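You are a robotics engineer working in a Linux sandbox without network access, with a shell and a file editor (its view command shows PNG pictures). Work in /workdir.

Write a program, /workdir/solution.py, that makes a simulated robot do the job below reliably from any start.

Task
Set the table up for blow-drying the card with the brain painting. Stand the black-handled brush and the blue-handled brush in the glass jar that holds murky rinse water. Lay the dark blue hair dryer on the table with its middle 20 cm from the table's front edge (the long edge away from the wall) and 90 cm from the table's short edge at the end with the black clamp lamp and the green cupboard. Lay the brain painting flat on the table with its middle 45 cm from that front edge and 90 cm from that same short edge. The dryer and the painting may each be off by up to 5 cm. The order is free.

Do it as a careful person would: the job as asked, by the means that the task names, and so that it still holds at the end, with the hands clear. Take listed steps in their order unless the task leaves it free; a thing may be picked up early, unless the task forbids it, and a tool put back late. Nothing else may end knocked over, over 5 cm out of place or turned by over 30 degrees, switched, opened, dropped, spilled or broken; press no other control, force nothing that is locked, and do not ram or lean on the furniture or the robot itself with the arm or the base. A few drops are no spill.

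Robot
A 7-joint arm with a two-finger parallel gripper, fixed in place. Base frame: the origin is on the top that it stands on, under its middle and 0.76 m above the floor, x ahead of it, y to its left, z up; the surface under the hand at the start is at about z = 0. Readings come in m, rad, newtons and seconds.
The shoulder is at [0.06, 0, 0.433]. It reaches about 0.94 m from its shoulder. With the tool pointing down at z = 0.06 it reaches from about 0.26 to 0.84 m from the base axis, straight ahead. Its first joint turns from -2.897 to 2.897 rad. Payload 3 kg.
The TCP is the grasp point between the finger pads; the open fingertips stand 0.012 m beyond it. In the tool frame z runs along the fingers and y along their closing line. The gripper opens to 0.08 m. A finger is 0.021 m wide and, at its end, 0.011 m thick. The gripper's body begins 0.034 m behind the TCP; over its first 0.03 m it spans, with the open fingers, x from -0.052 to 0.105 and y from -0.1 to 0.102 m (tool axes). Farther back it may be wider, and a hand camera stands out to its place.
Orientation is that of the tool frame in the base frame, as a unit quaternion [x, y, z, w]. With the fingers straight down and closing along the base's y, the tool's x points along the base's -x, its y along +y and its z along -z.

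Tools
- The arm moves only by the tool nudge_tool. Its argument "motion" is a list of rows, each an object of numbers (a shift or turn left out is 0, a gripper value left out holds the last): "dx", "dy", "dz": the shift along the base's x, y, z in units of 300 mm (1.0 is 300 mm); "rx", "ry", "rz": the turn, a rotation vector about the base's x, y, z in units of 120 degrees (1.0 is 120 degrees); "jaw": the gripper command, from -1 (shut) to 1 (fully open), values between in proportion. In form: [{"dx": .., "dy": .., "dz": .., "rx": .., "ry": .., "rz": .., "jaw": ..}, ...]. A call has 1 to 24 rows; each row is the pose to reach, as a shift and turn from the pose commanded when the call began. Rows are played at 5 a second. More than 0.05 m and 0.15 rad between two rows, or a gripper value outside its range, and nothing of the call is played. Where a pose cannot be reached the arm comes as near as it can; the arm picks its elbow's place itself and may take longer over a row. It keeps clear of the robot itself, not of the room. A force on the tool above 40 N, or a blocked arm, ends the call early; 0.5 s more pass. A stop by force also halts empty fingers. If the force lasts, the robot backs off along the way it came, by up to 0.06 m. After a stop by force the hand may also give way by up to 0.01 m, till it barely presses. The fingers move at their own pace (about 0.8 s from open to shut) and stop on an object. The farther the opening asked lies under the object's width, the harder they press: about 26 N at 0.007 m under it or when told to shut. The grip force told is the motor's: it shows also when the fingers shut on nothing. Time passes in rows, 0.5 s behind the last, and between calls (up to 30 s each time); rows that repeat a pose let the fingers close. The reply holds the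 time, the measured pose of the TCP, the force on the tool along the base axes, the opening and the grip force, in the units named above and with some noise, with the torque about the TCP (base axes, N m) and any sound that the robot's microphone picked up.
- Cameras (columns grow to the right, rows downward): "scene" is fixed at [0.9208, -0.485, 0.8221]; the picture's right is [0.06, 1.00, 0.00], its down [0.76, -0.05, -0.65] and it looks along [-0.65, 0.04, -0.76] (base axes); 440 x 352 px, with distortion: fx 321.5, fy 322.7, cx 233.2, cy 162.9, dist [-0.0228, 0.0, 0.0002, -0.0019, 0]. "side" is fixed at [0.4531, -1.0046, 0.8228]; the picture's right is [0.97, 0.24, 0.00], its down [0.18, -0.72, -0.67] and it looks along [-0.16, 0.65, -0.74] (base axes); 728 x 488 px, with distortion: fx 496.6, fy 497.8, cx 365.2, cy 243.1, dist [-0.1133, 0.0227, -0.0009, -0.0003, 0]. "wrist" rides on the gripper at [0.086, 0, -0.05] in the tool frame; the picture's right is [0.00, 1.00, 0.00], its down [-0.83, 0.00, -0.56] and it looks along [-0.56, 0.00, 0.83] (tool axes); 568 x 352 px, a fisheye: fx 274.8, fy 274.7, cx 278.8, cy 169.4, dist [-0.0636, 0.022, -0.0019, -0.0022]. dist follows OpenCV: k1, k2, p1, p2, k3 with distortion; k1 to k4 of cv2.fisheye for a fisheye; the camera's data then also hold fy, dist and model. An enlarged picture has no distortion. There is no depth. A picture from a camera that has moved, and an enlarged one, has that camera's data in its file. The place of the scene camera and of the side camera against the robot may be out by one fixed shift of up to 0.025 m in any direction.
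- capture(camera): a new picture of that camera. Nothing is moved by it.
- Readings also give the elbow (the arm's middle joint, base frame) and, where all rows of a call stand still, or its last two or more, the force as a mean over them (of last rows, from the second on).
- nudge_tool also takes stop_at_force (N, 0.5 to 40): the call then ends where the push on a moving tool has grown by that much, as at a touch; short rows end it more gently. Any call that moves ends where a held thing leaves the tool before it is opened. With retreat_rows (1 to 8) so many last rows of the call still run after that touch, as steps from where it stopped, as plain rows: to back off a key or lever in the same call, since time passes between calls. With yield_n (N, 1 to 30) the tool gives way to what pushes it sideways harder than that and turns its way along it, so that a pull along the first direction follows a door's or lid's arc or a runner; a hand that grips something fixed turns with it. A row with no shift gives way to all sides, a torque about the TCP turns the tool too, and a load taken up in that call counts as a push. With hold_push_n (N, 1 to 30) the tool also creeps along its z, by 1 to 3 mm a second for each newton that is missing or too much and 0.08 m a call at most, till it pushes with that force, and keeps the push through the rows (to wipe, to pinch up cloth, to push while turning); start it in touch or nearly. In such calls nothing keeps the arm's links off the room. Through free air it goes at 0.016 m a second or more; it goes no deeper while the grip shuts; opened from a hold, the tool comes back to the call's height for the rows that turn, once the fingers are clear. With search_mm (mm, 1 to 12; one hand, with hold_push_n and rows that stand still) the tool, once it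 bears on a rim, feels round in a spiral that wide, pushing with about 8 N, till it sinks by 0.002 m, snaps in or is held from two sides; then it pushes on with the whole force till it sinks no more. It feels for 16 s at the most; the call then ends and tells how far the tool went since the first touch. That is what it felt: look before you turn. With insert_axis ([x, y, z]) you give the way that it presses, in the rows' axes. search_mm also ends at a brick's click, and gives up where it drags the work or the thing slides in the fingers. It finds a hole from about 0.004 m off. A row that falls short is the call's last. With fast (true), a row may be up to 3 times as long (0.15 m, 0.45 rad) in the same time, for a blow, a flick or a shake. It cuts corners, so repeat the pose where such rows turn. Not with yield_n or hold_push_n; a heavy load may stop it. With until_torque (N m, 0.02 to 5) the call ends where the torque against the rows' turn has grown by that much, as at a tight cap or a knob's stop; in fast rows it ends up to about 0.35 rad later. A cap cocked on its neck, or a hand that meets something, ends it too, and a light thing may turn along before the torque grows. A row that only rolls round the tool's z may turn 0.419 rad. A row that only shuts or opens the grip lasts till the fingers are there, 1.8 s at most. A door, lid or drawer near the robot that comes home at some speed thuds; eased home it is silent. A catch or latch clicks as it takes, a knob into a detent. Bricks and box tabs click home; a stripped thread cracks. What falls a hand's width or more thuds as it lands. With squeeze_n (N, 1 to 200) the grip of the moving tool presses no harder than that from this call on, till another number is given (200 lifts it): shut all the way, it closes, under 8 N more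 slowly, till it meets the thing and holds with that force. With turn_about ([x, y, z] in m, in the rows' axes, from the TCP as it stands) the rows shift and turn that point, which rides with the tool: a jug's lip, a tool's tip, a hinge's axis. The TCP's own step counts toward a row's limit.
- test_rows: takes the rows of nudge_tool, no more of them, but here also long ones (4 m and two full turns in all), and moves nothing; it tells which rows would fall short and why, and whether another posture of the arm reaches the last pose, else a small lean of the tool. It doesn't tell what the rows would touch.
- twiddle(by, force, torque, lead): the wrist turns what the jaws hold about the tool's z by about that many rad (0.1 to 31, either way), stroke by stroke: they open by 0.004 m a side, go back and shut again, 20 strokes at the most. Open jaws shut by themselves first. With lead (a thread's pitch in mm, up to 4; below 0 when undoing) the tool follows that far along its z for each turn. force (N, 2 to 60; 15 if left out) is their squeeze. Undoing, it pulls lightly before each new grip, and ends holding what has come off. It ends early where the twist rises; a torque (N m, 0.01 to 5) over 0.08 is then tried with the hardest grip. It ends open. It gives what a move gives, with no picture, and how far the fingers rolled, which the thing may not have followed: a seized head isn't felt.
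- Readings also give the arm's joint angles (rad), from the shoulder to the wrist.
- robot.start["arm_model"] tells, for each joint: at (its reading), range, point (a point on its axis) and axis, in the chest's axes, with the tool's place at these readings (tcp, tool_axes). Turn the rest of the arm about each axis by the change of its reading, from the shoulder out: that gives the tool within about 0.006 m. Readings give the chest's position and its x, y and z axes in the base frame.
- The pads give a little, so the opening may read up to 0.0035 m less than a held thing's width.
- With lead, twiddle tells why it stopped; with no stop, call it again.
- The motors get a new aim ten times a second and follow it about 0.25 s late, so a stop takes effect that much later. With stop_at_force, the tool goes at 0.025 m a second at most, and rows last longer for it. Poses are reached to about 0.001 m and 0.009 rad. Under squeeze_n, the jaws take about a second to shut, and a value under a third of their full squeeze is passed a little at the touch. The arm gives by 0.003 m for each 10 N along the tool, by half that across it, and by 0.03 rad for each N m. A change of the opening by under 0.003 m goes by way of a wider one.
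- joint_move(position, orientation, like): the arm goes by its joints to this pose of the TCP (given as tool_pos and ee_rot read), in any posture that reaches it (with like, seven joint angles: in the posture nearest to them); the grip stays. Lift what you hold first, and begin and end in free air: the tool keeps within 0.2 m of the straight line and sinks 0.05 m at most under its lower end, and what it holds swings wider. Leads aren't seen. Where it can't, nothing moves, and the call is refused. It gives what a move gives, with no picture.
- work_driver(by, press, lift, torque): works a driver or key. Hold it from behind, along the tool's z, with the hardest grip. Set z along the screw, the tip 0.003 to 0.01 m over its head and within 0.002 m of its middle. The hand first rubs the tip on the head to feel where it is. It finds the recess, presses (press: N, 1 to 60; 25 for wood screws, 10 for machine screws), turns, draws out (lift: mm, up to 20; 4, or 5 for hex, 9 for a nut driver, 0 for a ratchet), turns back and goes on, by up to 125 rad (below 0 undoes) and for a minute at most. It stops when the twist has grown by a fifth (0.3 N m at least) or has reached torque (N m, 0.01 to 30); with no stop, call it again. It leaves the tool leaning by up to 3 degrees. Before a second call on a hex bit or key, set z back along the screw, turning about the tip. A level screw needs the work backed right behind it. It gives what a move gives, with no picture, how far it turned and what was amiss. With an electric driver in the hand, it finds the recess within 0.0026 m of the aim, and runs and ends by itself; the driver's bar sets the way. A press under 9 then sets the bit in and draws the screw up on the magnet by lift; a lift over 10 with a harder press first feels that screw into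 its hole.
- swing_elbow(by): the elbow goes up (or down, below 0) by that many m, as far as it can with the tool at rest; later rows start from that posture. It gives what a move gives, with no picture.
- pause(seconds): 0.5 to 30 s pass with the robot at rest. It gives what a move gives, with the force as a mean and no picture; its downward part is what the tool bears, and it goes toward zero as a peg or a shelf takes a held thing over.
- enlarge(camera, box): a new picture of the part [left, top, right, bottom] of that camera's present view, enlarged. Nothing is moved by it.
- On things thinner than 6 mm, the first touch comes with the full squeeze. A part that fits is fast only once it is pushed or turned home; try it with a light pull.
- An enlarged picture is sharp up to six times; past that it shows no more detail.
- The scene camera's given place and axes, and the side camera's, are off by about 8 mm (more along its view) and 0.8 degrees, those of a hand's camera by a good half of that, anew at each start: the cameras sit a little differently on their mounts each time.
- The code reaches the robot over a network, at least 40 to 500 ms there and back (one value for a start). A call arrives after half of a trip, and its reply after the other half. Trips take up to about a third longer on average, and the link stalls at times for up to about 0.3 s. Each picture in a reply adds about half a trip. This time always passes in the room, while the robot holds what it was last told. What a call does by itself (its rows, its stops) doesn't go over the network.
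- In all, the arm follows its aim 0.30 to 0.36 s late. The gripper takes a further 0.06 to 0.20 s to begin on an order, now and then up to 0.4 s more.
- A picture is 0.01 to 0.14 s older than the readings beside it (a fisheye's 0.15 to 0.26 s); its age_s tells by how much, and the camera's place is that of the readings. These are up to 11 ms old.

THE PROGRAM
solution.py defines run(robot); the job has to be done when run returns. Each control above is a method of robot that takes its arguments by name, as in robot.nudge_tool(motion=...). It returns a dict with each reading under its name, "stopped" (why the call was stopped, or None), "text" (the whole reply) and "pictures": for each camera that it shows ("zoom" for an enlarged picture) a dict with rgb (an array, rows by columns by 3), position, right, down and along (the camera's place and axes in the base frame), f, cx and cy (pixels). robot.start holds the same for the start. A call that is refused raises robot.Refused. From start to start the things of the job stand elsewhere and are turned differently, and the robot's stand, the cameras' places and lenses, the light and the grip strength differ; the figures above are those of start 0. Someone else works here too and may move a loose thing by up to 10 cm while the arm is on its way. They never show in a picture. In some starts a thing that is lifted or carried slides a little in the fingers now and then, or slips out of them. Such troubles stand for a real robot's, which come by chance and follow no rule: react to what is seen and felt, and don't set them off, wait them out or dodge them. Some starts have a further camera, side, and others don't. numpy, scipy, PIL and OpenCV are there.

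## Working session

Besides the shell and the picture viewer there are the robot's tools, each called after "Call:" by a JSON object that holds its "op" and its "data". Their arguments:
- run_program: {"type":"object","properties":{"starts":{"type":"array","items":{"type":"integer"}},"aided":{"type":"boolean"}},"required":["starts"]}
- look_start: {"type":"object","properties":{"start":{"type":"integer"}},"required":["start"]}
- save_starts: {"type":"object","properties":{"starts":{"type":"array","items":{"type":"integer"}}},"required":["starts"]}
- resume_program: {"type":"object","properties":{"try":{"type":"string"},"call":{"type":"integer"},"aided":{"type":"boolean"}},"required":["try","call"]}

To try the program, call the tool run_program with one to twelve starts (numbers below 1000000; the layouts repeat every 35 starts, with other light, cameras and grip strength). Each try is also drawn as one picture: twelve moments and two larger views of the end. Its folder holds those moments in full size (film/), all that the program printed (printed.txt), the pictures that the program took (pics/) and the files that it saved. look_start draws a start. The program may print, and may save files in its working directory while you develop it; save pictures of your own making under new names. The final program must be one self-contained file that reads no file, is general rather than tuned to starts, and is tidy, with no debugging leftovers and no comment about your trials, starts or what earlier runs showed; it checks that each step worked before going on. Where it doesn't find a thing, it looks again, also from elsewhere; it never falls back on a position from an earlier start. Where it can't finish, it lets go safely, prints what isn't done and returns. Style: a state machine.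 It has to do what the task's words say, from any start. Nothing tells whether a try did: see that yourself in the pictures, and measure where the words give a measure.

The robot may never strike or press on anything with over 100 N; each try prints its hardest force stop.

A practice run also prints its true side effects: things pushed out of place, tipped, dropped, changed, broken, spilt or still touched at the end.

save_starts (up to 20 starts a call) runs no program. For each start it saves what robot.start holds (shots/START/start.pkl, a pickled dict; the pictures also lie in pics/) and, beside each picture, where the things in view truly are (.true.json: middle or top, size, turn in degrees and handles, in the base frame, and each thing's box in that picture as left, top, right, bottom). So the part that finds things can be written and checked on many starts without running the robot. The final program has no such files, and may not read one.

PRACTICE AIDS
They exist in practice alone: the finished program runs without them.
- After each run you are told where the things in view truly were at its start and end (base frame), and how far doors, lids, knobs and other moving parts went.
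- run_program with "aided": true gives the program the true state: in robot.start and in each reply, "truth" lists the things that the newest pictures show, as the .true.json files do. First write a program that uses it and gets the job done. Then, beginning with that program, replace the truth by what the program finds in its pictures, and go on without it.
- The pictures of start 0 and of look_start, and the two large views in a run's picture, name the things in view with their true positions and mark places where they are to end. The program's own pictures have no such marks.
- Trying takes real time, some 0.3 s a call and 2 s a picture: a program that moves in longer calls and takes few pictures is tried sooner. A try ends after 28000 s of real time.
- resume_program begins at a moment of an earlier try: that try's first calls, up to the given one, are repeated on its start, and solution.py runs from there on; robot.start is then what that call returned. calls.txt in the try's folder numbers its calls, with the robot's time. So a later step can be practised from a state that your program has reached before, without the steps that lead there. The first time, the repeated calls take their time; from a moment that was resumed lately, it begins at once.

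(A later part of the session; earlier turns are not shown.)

```bash
cd /workdir; sed -n 1,560p dev/job.py
```

```text
from sight import *
# BEGIN
DOWN = np.diag([-1.0, 1.0, -1.0])
CAMERA = np.array([0.086, 0.0, -0.05])
CAMERA_TILT = np.radians(30)
PINCH = np.array([0.0, 0.0, 0.009])
OPEN, BRUSH_OPENING = 0.08, 0.026
FETCH_OPENINGS = (0.018, 0.012, 0.007)
PINCH_ROLL = np.radians(15)
LIMB_RADIUS, EASY_REACH = 0.07, 0.78
FOREARM = ((0.0, 0.0), (0.0, 0.06), (0.07, 0.06), (0.13, 0.04), (0.19, 0.015), (0.25, 0.0), (0.31, 0.0), (0.37, 0.0))
HAND = np.array([[(-0.02, -0.103, -0.075), (0.02, 0.103, -0.034)],
                 [(-0.028, -0.1, -0.12), (0.028, 0.1, -0.075)],
                 [(-0.043, -0.08, -0.11), (0.043, 0.08, -0.06)],
                 [(-0.054, -0.03, -0.083), (-0.02, 0.03, -0.047)],
                 [(0.02, -0.014, -0.085), (0.112, 0.014, -0.051)],
                 [(-0.045, -0.045, -0.23), (0.045, 0.045, -0.12)]])
FINGER = np.array([[(-0.0105, 0.0, -0.015), (0.0105, 0.013, 0.012)],
                   [(-0.0105, 0.0, -0.034), (0.0105, 0.026, -0.015)]])
PLATE = np.array([(-0.19, -0.11, 0.07), (0.125, -0.11, 0.07), (0.125, 0.195, 0.07), (-0.19, 0.195, 0.07)])
COLUMN = np.array([(0.06, 0.0, z, 0.09) for z in np.linspace(0.14, 0.45, 6)])
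MAST = np.array([(-0.17, 0.175, z, 0.025) for z in np.linspace(0.12, 0.92, 17)])
NOTHING = np.zeros((0, 4))


class Failure(Exception):
    """A step did not work out."""


def combinations(*ranges):
    return np.array(list(itertools.product(*ranges)), float).T


def tool(yaw, tilt=0.0, flip=0.0, roll=0.0):
    """Tool rotations with the fingers tilted from straight down towards the yaw; the camera trails unless flipped."""
    yaw, tilt, flip, roll = np.broadcast_arrays(yaw, tilt, flip, roll)
    return Rotation.from_euler("ZXY", np.stack([yaw, roll, -tilt], -1)).as_matrix() @ about_z(np.pi * flip) @ DOWN


def spheres(start, end, radius, count):
    """A row of spheres (x, y, z, radius), the form in which all obstacles are kept."""
    return np.column_stack([np.linspace(start, end, count), np.broadcast_to(radius, count)])


def placed(shape, position, rotation):
    """A shape of spheres at a pose, or at each of an array of poses."""
    centres = position[..., None, :] + shape[:, :3] @ np.swapaxes(rotation, -1, -2)
    return np.concatenate([centres, np.broadcast_to(shape[:, 3:], (*centres.shape[:-1], 1))], -1)


def as_seen(shape, sighting):
    return placed(shape, sighting.place, about_z(sighting.yaw))


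def gap(shapes, obstacles):
    """The least distance of each shape from the obstacles."""
    flat = shapes.reshape(-1, 4)
    distances = (cdist(flat[:, :3], obstacles[:, :3]) - obstacles[:, 3]).min(1, initial=1.0) - flat[:, 3]
    return distances.reshape(shapes.shape[:-1]).min(-1, initial=1.0)


def hand_gap(positions, rotations, boxes, obstacles):
    """The least distance of the hand's boxes from the obstacles, at each pose."""
    local = (obstacles[..., :3] - positions[..., None, :]) @ rotations
    distances = [np.linalg.norm(local - local.clip(low, high), axis=-1) for low, high in boxes]
    return (np.min(distances, 0) - obstacles[..., 3]).min(-1, initial=1.0)


def hand_height(positions, rotations, boxes):
    """The height of the lowest corner of the hand's boxes, at each pose."""
    return positions[:, 2] + (boxes * rotations[:, None, None, 2]).min(2).sum(2).min(1)


def finger_boxes(opening):
    finger = FINGER + [0.0, opening / 2, 0.0]
    return np.concatenate([finger, np.sort(finger * [1, -1, 1], 1)])


def hand_boxes(opening):
    return np.concatenate([HAND, finger_boxes(opening)])


def pinching(spots, rotations, opening):
    """Tool positions with the fingertips on the table, on either side of a brush that lies at the spot."""
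    corners = combinations((-0.008, 0.008), (-opening / 2 - 0.008, opening / 2 + 0.008), [0.013])
    height = -(rotations[..., 2, :] @ corners).min(-1, keepdims=True)
    return spots * FLAT + 0.004 * UP + (height - 0.004) / rotations[..., 2, 2:] * rotations[..., 2]


def looking_over(positions, rotations):
    """Tool positions from which the wrist camera sees the whole of a brush that is to be pinched."""
    return positions + 0.13 * UP + 0.05 * rotations[..., 0] * FLAT


class Kinematics:
    """The arm's model, for arrays of postures."""

    def __init__(self, start):
        model = start["arm_model"]
        chest, frame = np.array(start["chest position"]), np.array(start["chest axes"])
        self.zero = np.array(model["at"])
        self.low, self.high = np.array(model["range"]).T
        self.pivots = chest + model["point"] @ frame
        self.axes = unit(model["axis"] @ frame)
        self.tcp = chest + model["tcp"] @ frame
        self.tool = Rotation.from_matrix((model["tool_axes"] @ frame).T).as_matrix()

    def forward(self, joints):
        rotation, shift = np.tile(np.eye(3), (len(joints), 1, 1)), np.zeros((len(joints), 3))
        pivots, axes = [], []
        for pivot, axis, angle in zip(self.pivots, self.axes, (joints - self.zero).T):
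            pivots.append(rotation @ pivot + shift)
            axes.append(rotation @ axis)
            rotation = rotation @ Rotation.from_rotvec(angle[:, None] * axis).as_matrix()
            shift = pivots[-1] - rotation @ pivot
        return rotation @ self.tcp + shift, rotation @ self.tool, np.stack(pivots, 1), np.stack(axes, 1)

    def solve(self, positions, rotations, joints, steps=30):
        """Postures near the given ones that reach the poses, and whether they do."""
        low, high = self.low + 0.06, self.high - 0.06
        for _ in range(steps):
            at, facing, pivots, axes = self.forward(joints)
            error = np.hstack([positions - at, 0.3 * Rotation.from_matrix(rotations @ facing.mT).as_rotvec()])
            jacobian = np.concatenate([np.cross(axes, at[:, None] - pivots), 0.3 * axes], 2)
            for _ in range(2):
                step = (jacobian @ np.linalg.solve(jacobian.mT @ jacobian + 3e-4 * np.eye(6), error[..., None]))[..., 0]
                jacobian = jacobian * ~((joints <= low) & (step < 0) | (joints >= high) & (step > 0))[..., None]
            joints = np.clip(joints + step / np.maximum(np.abs(step).max(1, keepdims=True) / 0.4, 1), low, high)
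        return joints, np.linalg.norm(error, axis=1) < 0.002

    def seeds(self, positions, rotations, swing):
        """Elbow-up postures that face the poses, with the elbow swung aside."""
        azimuth = np.arctan2(*(positions - self.pivots[0]).T[1::-1])
        yaw = np.arctan2(-rotations[:, 0, 1], rotations[:, 1, 1])
        middle = (self.low[6] + self.high[6]) / 2
        return np.column_stack(np.broadcast_arrays(
            azimuth - 0.8 * swing, 0.4, swing, 1.8, 0.0, 0.8, middle + wrap(azimuth - yaw - middle)))

    def strain(self, joints):
        """A cost for being near a joint's limit, leaning back, stretched out or swung aside."""
        room = np.minimum(joints - self.low, self.high - joints)
        return (3 * (0.3 - room).clip(0).sum(1) + 3 * (-0.8 - joints[:, 1]).clip(0) + 2 * (0.8 - joints[:, 3]).clip(0)
                + 0.3 * np.abs(joints[:, 2]))

    def limbs(self, joints):
        """Spheres along the arm: the wide elbow, the forearm with its bulge on one side, and the wrist."""
        at, facing, pivots, axes = self.forward(joints)
        centres = np.stack([pivots[:, 2] - 0.06 * axes[:, 2],
                            *(pivots[:, 3] + side * axes[:, 3] for side in (-0.045, 0.045)),
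                            *(pivots[:, 5] - back * axes[:, 4] + side * axes[:, 5] for back, side in FOREARM),
                            *(at - back * facing[:, :, 2] for back in (0.1, 0.17, 0.23))], 1)
        return np.concatenate([centres, np.full((*centres.shape[:2], 1), LIMB_RADIUS)], -1)


class Arm:
    """The robot's motions, with its latest readings."""

    def __init__(self, robot):
        self.robot = robot
        self.read(robot.start)

    def read(self, reply):
        self.position = np.array(reply["tool_pos"])
        self.rotation = Rotation.from_quat(reply["ee_rot"]).as_matrix()
        self.joints = np.array(reply["joint angles"])
        self.opening = reply["opening"]
        self.at_rest = False
        return reply.get("stopped")

    def play(self, position, rotation, step, **options):
        """Move along a straight line; the reason if the motion was stopped."""
        shift, turn = position - self.position, Rotation.from_matrix(rotation @ self.rotation.T).as_rotvec()
        count = int(max(np.linalg.norm(shift) / step, np.linalg.norm(turn) / (4 * step))) + 1
        row = np.concatenate([shift / 0.3, turn / np.radians(120)]) / count
        for done in range(0, count, 22):
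            rows = np.minimum(np.arange(1, min(count - done, 22) + 3), min(count - done, 22))[:, None] * row
            motion = [dict(zip(("dx", "dy", "dz", "rx", "ry", "rz"), values)) for values in rows.tolist()]
            stopped = self.read(self.robot.nudge_tool(motion=motion, **options))
            if stopped:
                return stopped
        return None

    def move(self, position, rotation=None, step=0.03, **options):
        stopped = self.play(position, self.rotation if rotation is None else rotation, step, **options)
        if stopped or np.linalg.norm(position - self.position) > 0.015:
            raise Failure(f"a motion ended early ({stopped or 'out of reach'})")

    def feel(self, position, force, slack, step=0.012):
        """Move gently till the position or a touch; a touch that comes early is felt for a second time."""
        for _ in range(2):
            self.play(position, self.rotation, step, stop_at_force=force)
            if np.linalg.norm(position - self.position) < slack:
                return
        raise Failure("the hand met something on its way")

    def touch_down(self, position):
        """Set the fingertips on the table, which they should meet at the position."""
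        if self.position[2] > position[2] + 0.015:
            self.feel(position + 0.012 * UP, 4, 0.004)
        self.feel(position - 0.003 * UP, 3, 0.0055, step=0.001)

    def swing(self, position, rotation, joints):
        stopped = self.read(self.robot.joint_move(
            position=position.tolist(), orientation=Rotation.from_matrix(rotation).as_quat().tolist(),
            like=joints.tolist()))
        if stopped:
            raise Failure(f"a motion ended early ({stopped})")

    def grip(self, opening):
        """Set the opening, a second time if a stop has halted the fingers."""
        for _ in range(2):
            if not self.read(self.robot.nudge_tool(motion=[{"jaw": 2 * opening / OPEN - 1}] * 3)):
                return

    def settle(self):
        if not self.at_rest:
            self.read(self.robot.pause(seconds=0.5))
        self.at_rest = True


class Eyes:
    """The wrist and scene cameras, corrected by their errors of pose once these are known."""

    def __init__(self, robot, arm):
        self.robot, self.arm = robot, arm
        self.wrist_error = self.scene_error = np.zeros(6)

    def shoot(self, zoom=False):
        """A wrist picture with the hand's state."""
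        self.arm.settle()
        if zoom:
            lens = self.robot.start["pictures"]["wrist"]
            box = np.tile([lens["cx"], lens["cy"]], 2) + lens["f"] * np.array([-0.55, -0.55, 0.55, 0.45])
            picture = self.robot.enlarge(camera="wrist", box=box.astype(int).tolist())["pictures"]["zoom"]
        else:
            picture = self.robot.capture(camera="wrist")["pictures"]["wrist"]
        return picture, self.arm.position, self.arm.rotation, self.arm.opening

    def develop(self, shot):
        view = View(shot[0], self.wrist_error)
        view.hide_own_hand(*shot[1:])
        return view

    def wrist(self, zoom=False):
        return self.develop(self.shoot(zoom))

    def overview(self):
        return View(self.robot.start["pictures"]["scene"], self.scene_error)

    def scene(self, centre, radius):
        """The scene camera's enlarged view of a region, without the hand and its nearer finger."""
        self.arm.settle()
        whole = self.overview()
        pixel, half = whole.pixels(centre[None])[0], whole.lens["f"] * radius / np.linalg.norm(centre - whole.place)
        box = np.concatenate([pixel - half, pixel + half]).clip(0, np.tile(whole.rgb.shape[1::-1], 2))
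        reply = self.robot.enlarge(camera="scene", box=box.astype(int).tolist())
        view = View(reply["pictures"]["zoom"], self.scene_error)
        side = np.sign((view.place - self.arm.position) @ self.arm.rotation[:, 1])
        for low, high in np.concatenate([HAND, (FINGER + [0.0, self.arm.opening / 2, 0.0]) * [1, side, 1]]):
            view.hide(self.arm.position + combinations(*zip(low, high)).T @ self.arm.rotation.T)
        return view


@dataclass
class Table:
    """Its frame runs from the corner at the lamp's end along the front edge (x) and towards the wall (y)."""
    corner: np.ndarray
    yaw: float

    def point(self, local):
        return self.corner + local @ about_z(self.yaw).T

    def local(self, points):
        return (points - self.corner) @ about_z(self.yaw)


DRYER_GOAL, CARD_GOAL = np.array([0.90, 0.20, 0.0]), np.array([0.90, 0.45, 0.0])
DRYER_MIDDLE = np.array([0.0, -0.065, 0.0])
DRYER_GRIP = np.array([-0.033, 0.0, BARREL_HEIGHT])
WALL_SIDE = ((0.85, 0.1), (0.85, 0.27), (0.81, 0.44), (0.745, 0.62), (0.745, 0.75))
LAMP_HEAD = ((0.43, 0.675, 0.42), (0.55, 0.675, 0.42))


def brush_shape(brush, radius):
    return spheres((brush.butt, 0.0, 0.004), (brush.tip, 0.0, 0.004), radius, 32)


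def dryer_shape(side):
    x = np.linspace(-0.1, 0.085, 14)
    barrel = spheres((x[0], 0, 0), (x[-1], 0, 0), np.interp(x, BARREL_X, BARREL_RADIUS) + 0.001, len(x))
    return np.vstack([barrel, spheres(*DRYER_HANDLE, 0.02, 7)]) * [1, side, 1, 1] + [0, 0, BARREL_HEIGHT, 0]


class Scene:
    """What has been seen of the table and the things on it; None or absent where a thing has not been found."""

    def __init__(self):
        self.table = self.jar = self.dryer = self.card = None
        self.lying, self.standing, self.cord = {}, {}, NOTHING

    def fixtures(self):
        """The robot's plate, column and mast, and the lamps and things along the wall."""
        rows = [COLUMN, MAST, *(spheres(a, b, 0.03, 12) for a, b in zip(PLATE, np.roll(PLATE, 1, 0)))]
        if self.table:
            rows += [spheres(*self.table.point([(0.2, *row), (1.4, *row)]), 0.1, 16) for row in WALL_SIDE]
            rows.append(spheres(*self.table.point(LAMP_HEAD), 0.075, 5))
        return np.vstack(rows)

    def jar_spheres(self):
        if not self.jar:
            return NOTHING
        rim = np.column_stack([JAR_MOUTH * heading(CIRCLE) + (JAR_HEIGHT - 0.005) * UP, np.full(len(CIRCLE), 0.005)])
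        return np.vstack([rim, spheres(0 * UP, 0.07 * UP, JAR_RADIUS, 6)]) + [*self.jar.place, 0]

    def standing_spheres(self):
        return np.vstack([NOTHING, *(spheres(*ends, 0.005, 20) for ends in self.standing.values())])

    def dryer_spheres(self):
        return as_seen(dryer_shape(self.dryer.side), self.dryer) if self.dryer else NOTHING

    def lying_spheres(self, brushes, radius):
        return np.vstack([NOTHING, *(as_seen(brush_shape(brush, radius), self.lying[brush]) for brush in brushes)])

    def flat_spheres(self, but=None):
        """The room around the card and the lying brushes."""
        card = [*self.card.place, 0.07] if self.card else NOTHING
        return np.vstack([card, self.lying_spheres(self.lying.keys() - {but}, 0.04)])

    def touches_cord(self, brush):
        """Whether the cord lies at the brush, or where the fingers would come down beside it."""
        fingers = as_seen(np.array([[brush.butt + 0.045, 0.0, 0.004, 0.03]]), self.lying[brush])
        return gap(np.vstack([self.lying_spheres([brush], 0.016), fingers]), self.cord) < 0

    def obstacles(self, with_dryer=True):
        return np.vstack([self.fixtures(), self.jar_spheres(), self.standing_spheres(),
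                          self.dryer_spheres() if with_dryer else NOTHING])

    def dryer_is_placed(self, tolerance):
        if not self.dryer:
            return False
        middle = self.dryer.place + about_z(self.dryer.yaw) @ (self.dryer.side * DRYER_MIDDLE)
        return np.linalg.norm(self.table.local(middle) - DRYER_GOAL) < tolerance

    def card_is_placed(self, tolerance):
        return bool(self.card) and np.linalg.norm(self.table.local(self.card.place) - CARD_GOAL) < tolerance

    def remaining(self, tolerance):
        """The parts of the job that are not seen to be done."""
        parts = {f"the {brush.name} does not stand in the jar": brush in self.standing for brush in BRUSHES}
        parts["the hair dryer is not at its place"] = self.dryer_is_placed(tolerance)
        parts["the brain painting is not at its place"] = self.card_is_placed(tolerance)
        return [part for part, done in parts.items() if not done]


@dataclass
class Path:
    """Tool poses to pass through, the posture for the first, and the parameters that they were made from."""
    positions: np.ndarray
    rotations: np.ndarray
    joints: np.ndarray
    choice: np.ndarray


@dataclass
class Hold:
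    """A brush in the fingers: how far its tip is ahead of them, and in which direction of the tool's frame."""
    brush: Brush
    ahead: float
    direction: np.ndarray

    @property
    def tip(self):
        return PINCH + self.ahead * self.direction

    def spheres(self):
        return spheres(self.tip, self.tip - self.brush.length * self.direction, 0.005, 12)

    def sweep(self):
        """The room that the brush can take up if it swings and slides in the fingers."""
        return np.array([[*PINCH, self.ahead + 0.02]])


class Planner:
    """Chooses the cheapest of many candidate motions that the arm can make without touching anything."""

    def __init__(self, kinematics, arm, scene):
        self.kinematics, self.arm, self.scene = kinematics, arm, scene
        self.random = np.random.default_rng(0)
        self.variety = 0.0

    def clearance(self, joints, opening, obstacles):
        positions, rotations, _, _ = self.kinematics.forward(joints)
        limbs = self.kinematics.limbs(joints)
        return np.min([hand_gap(positions, rotations, hand_boxes(opening), obstacles), gap(limbs, obstacles),
                       hand_height(positions, rotations, HAND) + 0.003, limbs[..., 2].min(1) - LIMB_RADIUS], 0)

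    def can_pinch(self, spots, rotation):
        """Whether the arm could come to take a brush at each of the spots."""
        rotations = np.tile(rotation, (len(spots), 1, 1))
        positions = pinching(spots, rotations, BRUSH_OPENING)
        joints, reached = self.kinematics.solve(positions, rotations, self.kinematics.seeds(positions, rotations, 0.0))
        return reached & (self.clearance(joints, BRUSH_OPENING, self.scene.obstacles()) > 0.015)

    def free_end(self, goal):
        """How far the hand can go straight towards a goal before the arm comes close to a fixture."""
        arm, positions = self.arm, np.linspace(self.arm.position, goal, 9)
        joints, _ = self.kinematics.solve(positions, np.tile(arm.rotation, (9, 1, 1)), np.tile(arm.joints, (9, 1)))
        room = self.clearance(joints, arm.opening, self.scene.fixtures())
        return positions[np.cumprod(room > min(room[0] - 0.003, 0.005)).sum() - 1]

    def best_path(self, choices, costs, positions, rotations, opening, obstacles, margin=0.008):
        """The positions and rotations are lists of waypoints, each with one entry per candidate."""
        positions, rotations = np.stack(positions, 1), np.stack(rotations, 1)
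        costs = costs + self.variety * self.random.random(len(costs))
        order = np.argsort(costs)[:min(np.isfinite(costs).sum(), 2400)]
        best, lowest = None, np.inf
        for begin in range(0, len(order), 120):
            if costs[order[begin]] + 1 > lowest:
                break
            index, swing = combinations(order[begin:begin + 120], (0.0, -0.7, 0.7, -1.2, 1.2))
            index = index.astype(int)
            seeds = self.kinematics.seeds(positions[index, 0], rotations[index, 0], swing)
            first = joints = self.kinematics.solve(positions[index, 0], rotations[index, 0], seeds)[0]
            strain = np.zeros(len(index))
            for k in range(positions.shape[1]):
                joints, reached = self.kinematics.solve(positions[index, k], rotations[index, k], joints, steps=8)
                free = reached & (self.clearance(joints, opening, obstacles) > margin)
                strain = np.maximum(strain, self.kinematics.strain(joints))
                index, first, joints, strain = index[free], first[free], joints[free], strain[free]
                if not len(index):
                    break
            else:
                total = costs[index] + strain + 0.15 * np.linalg.norm(first - self.arm.joints, axis=1)
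                if total.min() < lowest:
                    lowest, pick = total.min(), index[total.argmin()]
                    best = Path(positions[pick], rotations[pick], first[total.argmin()], choices[:, pick])
        return best

    def carrying_room(self, hold, positions, rotations, obstacles):
        """The room around a brush on its way: it stays over the table, and no nearer to the jar than at the ends."""
        brush = placed(hold.spheres(), positions, rotations)
        from_jar = gap(placed(hold.sweep(), positions, rotations), self.scene.jar_spheres())
        return np.min([gap(brush, obstacles), brush[..., 2].min(1) - 0.05,
                       self.scene.table.local(brush[..., :3].mean(1))[:, 1] + 0.02,
                       from_jar - min(from_jar[0], from_jar[-1], 0.04) + 0.04], 0)

    def route(self, goal, hold):
        """Postures from the present one to the goal, in a line that bulges away from obstacles if it has to."""
        line = np.linspace(self.arm.joints, goal, 17)
        positions, rotations, _, _ = self.kinematics.forward(line)
        bulge = np.sqrt(np.sin(np.linspace(0, np.pi, len(line))))[:, None]
        aside = (0, -0.08, 0.08, -0.16, 0.16)
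        detours = combinations(aside, aside, (0, 0.06, 0.12, 0.2, -0.06)).T
        obstacles = self.scene.obstacles()
        best, widest = None, 0.005
        for detour in sorted(detours, key=np.linalg.norm):
            joints = line
            if detour.any():
                joints, _ = self.kinematics.solve(positions + bulge * detour, rotations, line, steps=8)
            at, facing, _, _ = self.kinematics.forward(joints)
            room = np.minimum(self.clearance(joints, self.arm.opening, obstacles),
                              hand_height(at, facing, hand_boxes(OPEN)) - 0.06)
            if hold:
                room = np.minimum(room, self.carrying_room(hold, at, facing, obstacles))
            if room[1:-1].min() > widest:
                widest = room[1:-1].min()
                stride = int(np.clip(14 / (np.abs(goal - line[0]).max() + 0.01), 2, 4 if detour.any() else 16))
                best = joints[stride:-1:stride]
            if best is not None and widest > min(0.04, room[0], room[-1]) - 0.005:
                break
        if best is None:
            raise Failure("there is no free way for the arm")
        return best

    def viewpoint(self, spot, distance, yaws, slant):
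        """A pose from which the wrist camera looks at the spot, about that far off the vertical."""
        yaw, off = choices = combinations(yaws, np.radians([0, -15, 15, -30, 30]))
        sight = heading(yaw) * np.sin(slant + off)[:, None] - UP * np.cos(slant + off)[:, None]
        rotations = tool(yaw, slant + off - CAMERA_TILT)
        positions = spot - distance * sight - rotations @ CAMERA
        return self.best_path(choices, 4 * np.abs(off), [positions], [rotations], OPEN, self.scene.obstacles(), 0.04)

    def snagging(self, positions, rotations, opening):
        """A cost for fingers that come near the dryer's cord."""
        return 5 * ramp(hand_gap(positions, rotations, finger_boxes(opening), self.scene.cord), 0.006, 0.0)

    def brush_grasp(self, brush, with_dryer=True):
        """A pen grip near the butt, so that the bristles can reach the bottom of the jar."""
        seen = self.scene.lying[brush]
        flip, tilt, skew, reach = choices = combinations(
            (0, 1), np.radians([10, 18, 0]), np.radians([0, -15, 15]), (0.036, 0.045, 0.056, 0.07))
        rotations = tool(seen.yaw + skew, tilt, flip)
        spots = seen.place + (brush.butt + reach)[:, None] * heading(seen.yaw)
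        grasps = pinching(spots, rotations, BRUSH_OPENING)
        costs = (6 * np.abs(tilt - np.radians(8)) + 4 * np.abs(skew) + 40 * np.abs(reach - 0.25 * brush.length)
                 + self.snagging(grasps, rotations, BRUSH_OPENING))
        positions = [looking_over(grasps, rotations), *(grasps + rise * UP for rise in (0.13, 0.08, 0.04, 0.0))]
        obstacles = self.scene.obstacles(with_dryer)
        return self.best_path(choices, costs, positions, [rotations] * 5, BRUSH_OPENING, obstacles)

    def brush_draws(self, brush):
        """The best shifts of a lying brush to where it can be grasped, clear of the cord, and their costs."""
        scene, seen = self.scene, self.scene.lying[brush]
        way, distance = combinations(CIRCLE[::2], (0.05, 0.09, 0.13, 0.17))
        shifts = distance[:, None] * heading(seen.yaw + way)
        swept = placed(brush_shape(brush, 0.01), seen.place + np.linspace(0, shifts, 6, axis=1), about_z(seen.yaw))
        room = gap(swept, np.vstack([scene.obstacles(), scene.flat_spheres(but=brush)]))
        slack = gap(swept, scene.cord)
        across = scene.table.local(swept[:, -1, :, :3])[..., 1]
        free = ((room[:, 1:].min(1) > np.minimum(0.0, room[:, 0])) & (slack[:, -1] > 0.01)
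                & (across.min(1) > 0.03) & (across.max(1) < 0.55))
        grips = seen.place + (brush.butt + 0.045) * heading(seen.yaw) + shifts
        free &= self.can_pinch(grips, tool(seen.yaw)) | self.can_pinch(grips, tool(seen.yaw, flip=1))
        reach = np.linalg.norm(swept[:, -1, 0, :3] - self.kinematics.pivots[0], axis=1)
        costs = (6 * distance + 30 * (reach - 0.84).clip(0) + ramp(slack[:, -1], 0.03, 0.01)
                 + 3 * ramp(slack[:, 1:], 0.005, 0.0).mean(1) * np.abs(np.sin(way)))
        best = np.flatnonzero(free)[np.argsort(costs[free])[:10]]
        return costs[best], shifts[best]

    def brush_fetch(self, brush):
        """Pinch the brush and draw it along the table: by the thick of its handle, unless the cord may lie on that."""
        seen = self.scene.lying[brush]
        draw_costs, draws = self.brush_draws(brush)
        if not len(draws):
            return None
        draw, flip, tilt, roll, along = choices = combinations(
            range(len(draws)), (0, 1), np.radians([0, -10, 10, -20, 20, -35, 35]),
            np.radians([0, -10, 10, -14, 14, -18, 18]),
            (0.0, -0.015, 0.03, -0.045, brush.butt + 0.04, brush.butt + 0.02))
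        shifts = draws[draw.astype(int)]
        rotations = tool(seen.yaw, tilt, flip, roll)
        grasps = pinching(seen.place + along[:, None] * heading(seen.yaw), rotations, FETCH_OPENINGS[0])
        track = np.linspace(grasps, grasps + shifts, 3)
        costs = (draw_costs[draw.astype(int)] + 2 * np.abs(tilt) + np.abs(roll) * (8 + 400 * np.abs(along))
                 + 15 * np.abs(along) + 3 * (np.abs(roll) > PINCH_ROLL)
                 + 1.5 * (along < FERRULE[0]) * self.scene.touches_cord(brush)
                 + self.snagging(grasps, rotations, FETCH_OPENINGS[0]))
        positions = [looking_over(grasps, rotations), grasps + 0.13 * UP, *track, track[-1] + 0.13 * UP]
        return self.best_path(choices, costs, positions, [rotations] * 6, BRUSH_OPENING, self.scene.obstacles())

    def insertion(self, hold, jar, camera):
        """Down over the jar, into it and away, with the held brush side-on to the scene camera and in its sight."""
        scene = self.scene
        yaw, lean, aside, depth = choices = combinations(
            CIRCLE, np.radians([15, 5, 25]), (0.0, -0.013, 0.013), (0.018, 0.035, 0.05))
        rotations = tool(yaw, np.arcsin(hold.direction[2]) + lean - np.pi / 2, hold.direction[0] > 0)
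        above = jar + aside[:, None] * heading(yaw + np.pi / 2) + 0.135 * UP - rotations @ hold.tip
        inside = above + 0.045 * np.tan(lean)[:, None] * heading(yaw) + (depth - 0.135)[:, None] * UP
        away = inside - 0.09 * rotations[:, :, 2]
        crowding = np.min([gap(placed(hold.spheres(), position, rotations), scene.standing_spheres())
                           for position in np.linspace(above, inside, 6)], 0)
        sight = np.vstack([spheres(spot, spot + 0.3 * unit(camera - spot), 0.0, 12)
                           for spot in jar + np.outer((0.1, 0.16, 0.22), UP)])
        side_on = np.abs(heading(yaw + np.pi / 2) @ unit((camera - jar) * FLAT))
        others = [scene.table.point(DRYER_GOAL), *(seen.place for seen in (scene.dryer, *scene.lying.values()) if seen)]
        overhang = cdist(jar - 0.07 * heading(yaw), others).min(1)
        costs = (3 * np.abs(lean - np.radians(15)) + 20 * np.abs(aside) + 40 * depth + 2 * ramp(crowding, 0.004, -0.006)
                 + 3 * ramp(hand_gap(above, rotations, HAND, sight), 0.035, 0.0) + 2 * ramp(side_on, 0.75, 0.2)
                 + ramp(overhang, 0.25, 0.1))
        positions = [above + 0.05 * UP, above, (above + inside) / 2, inside, away, away + 0.05 * UP]
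```

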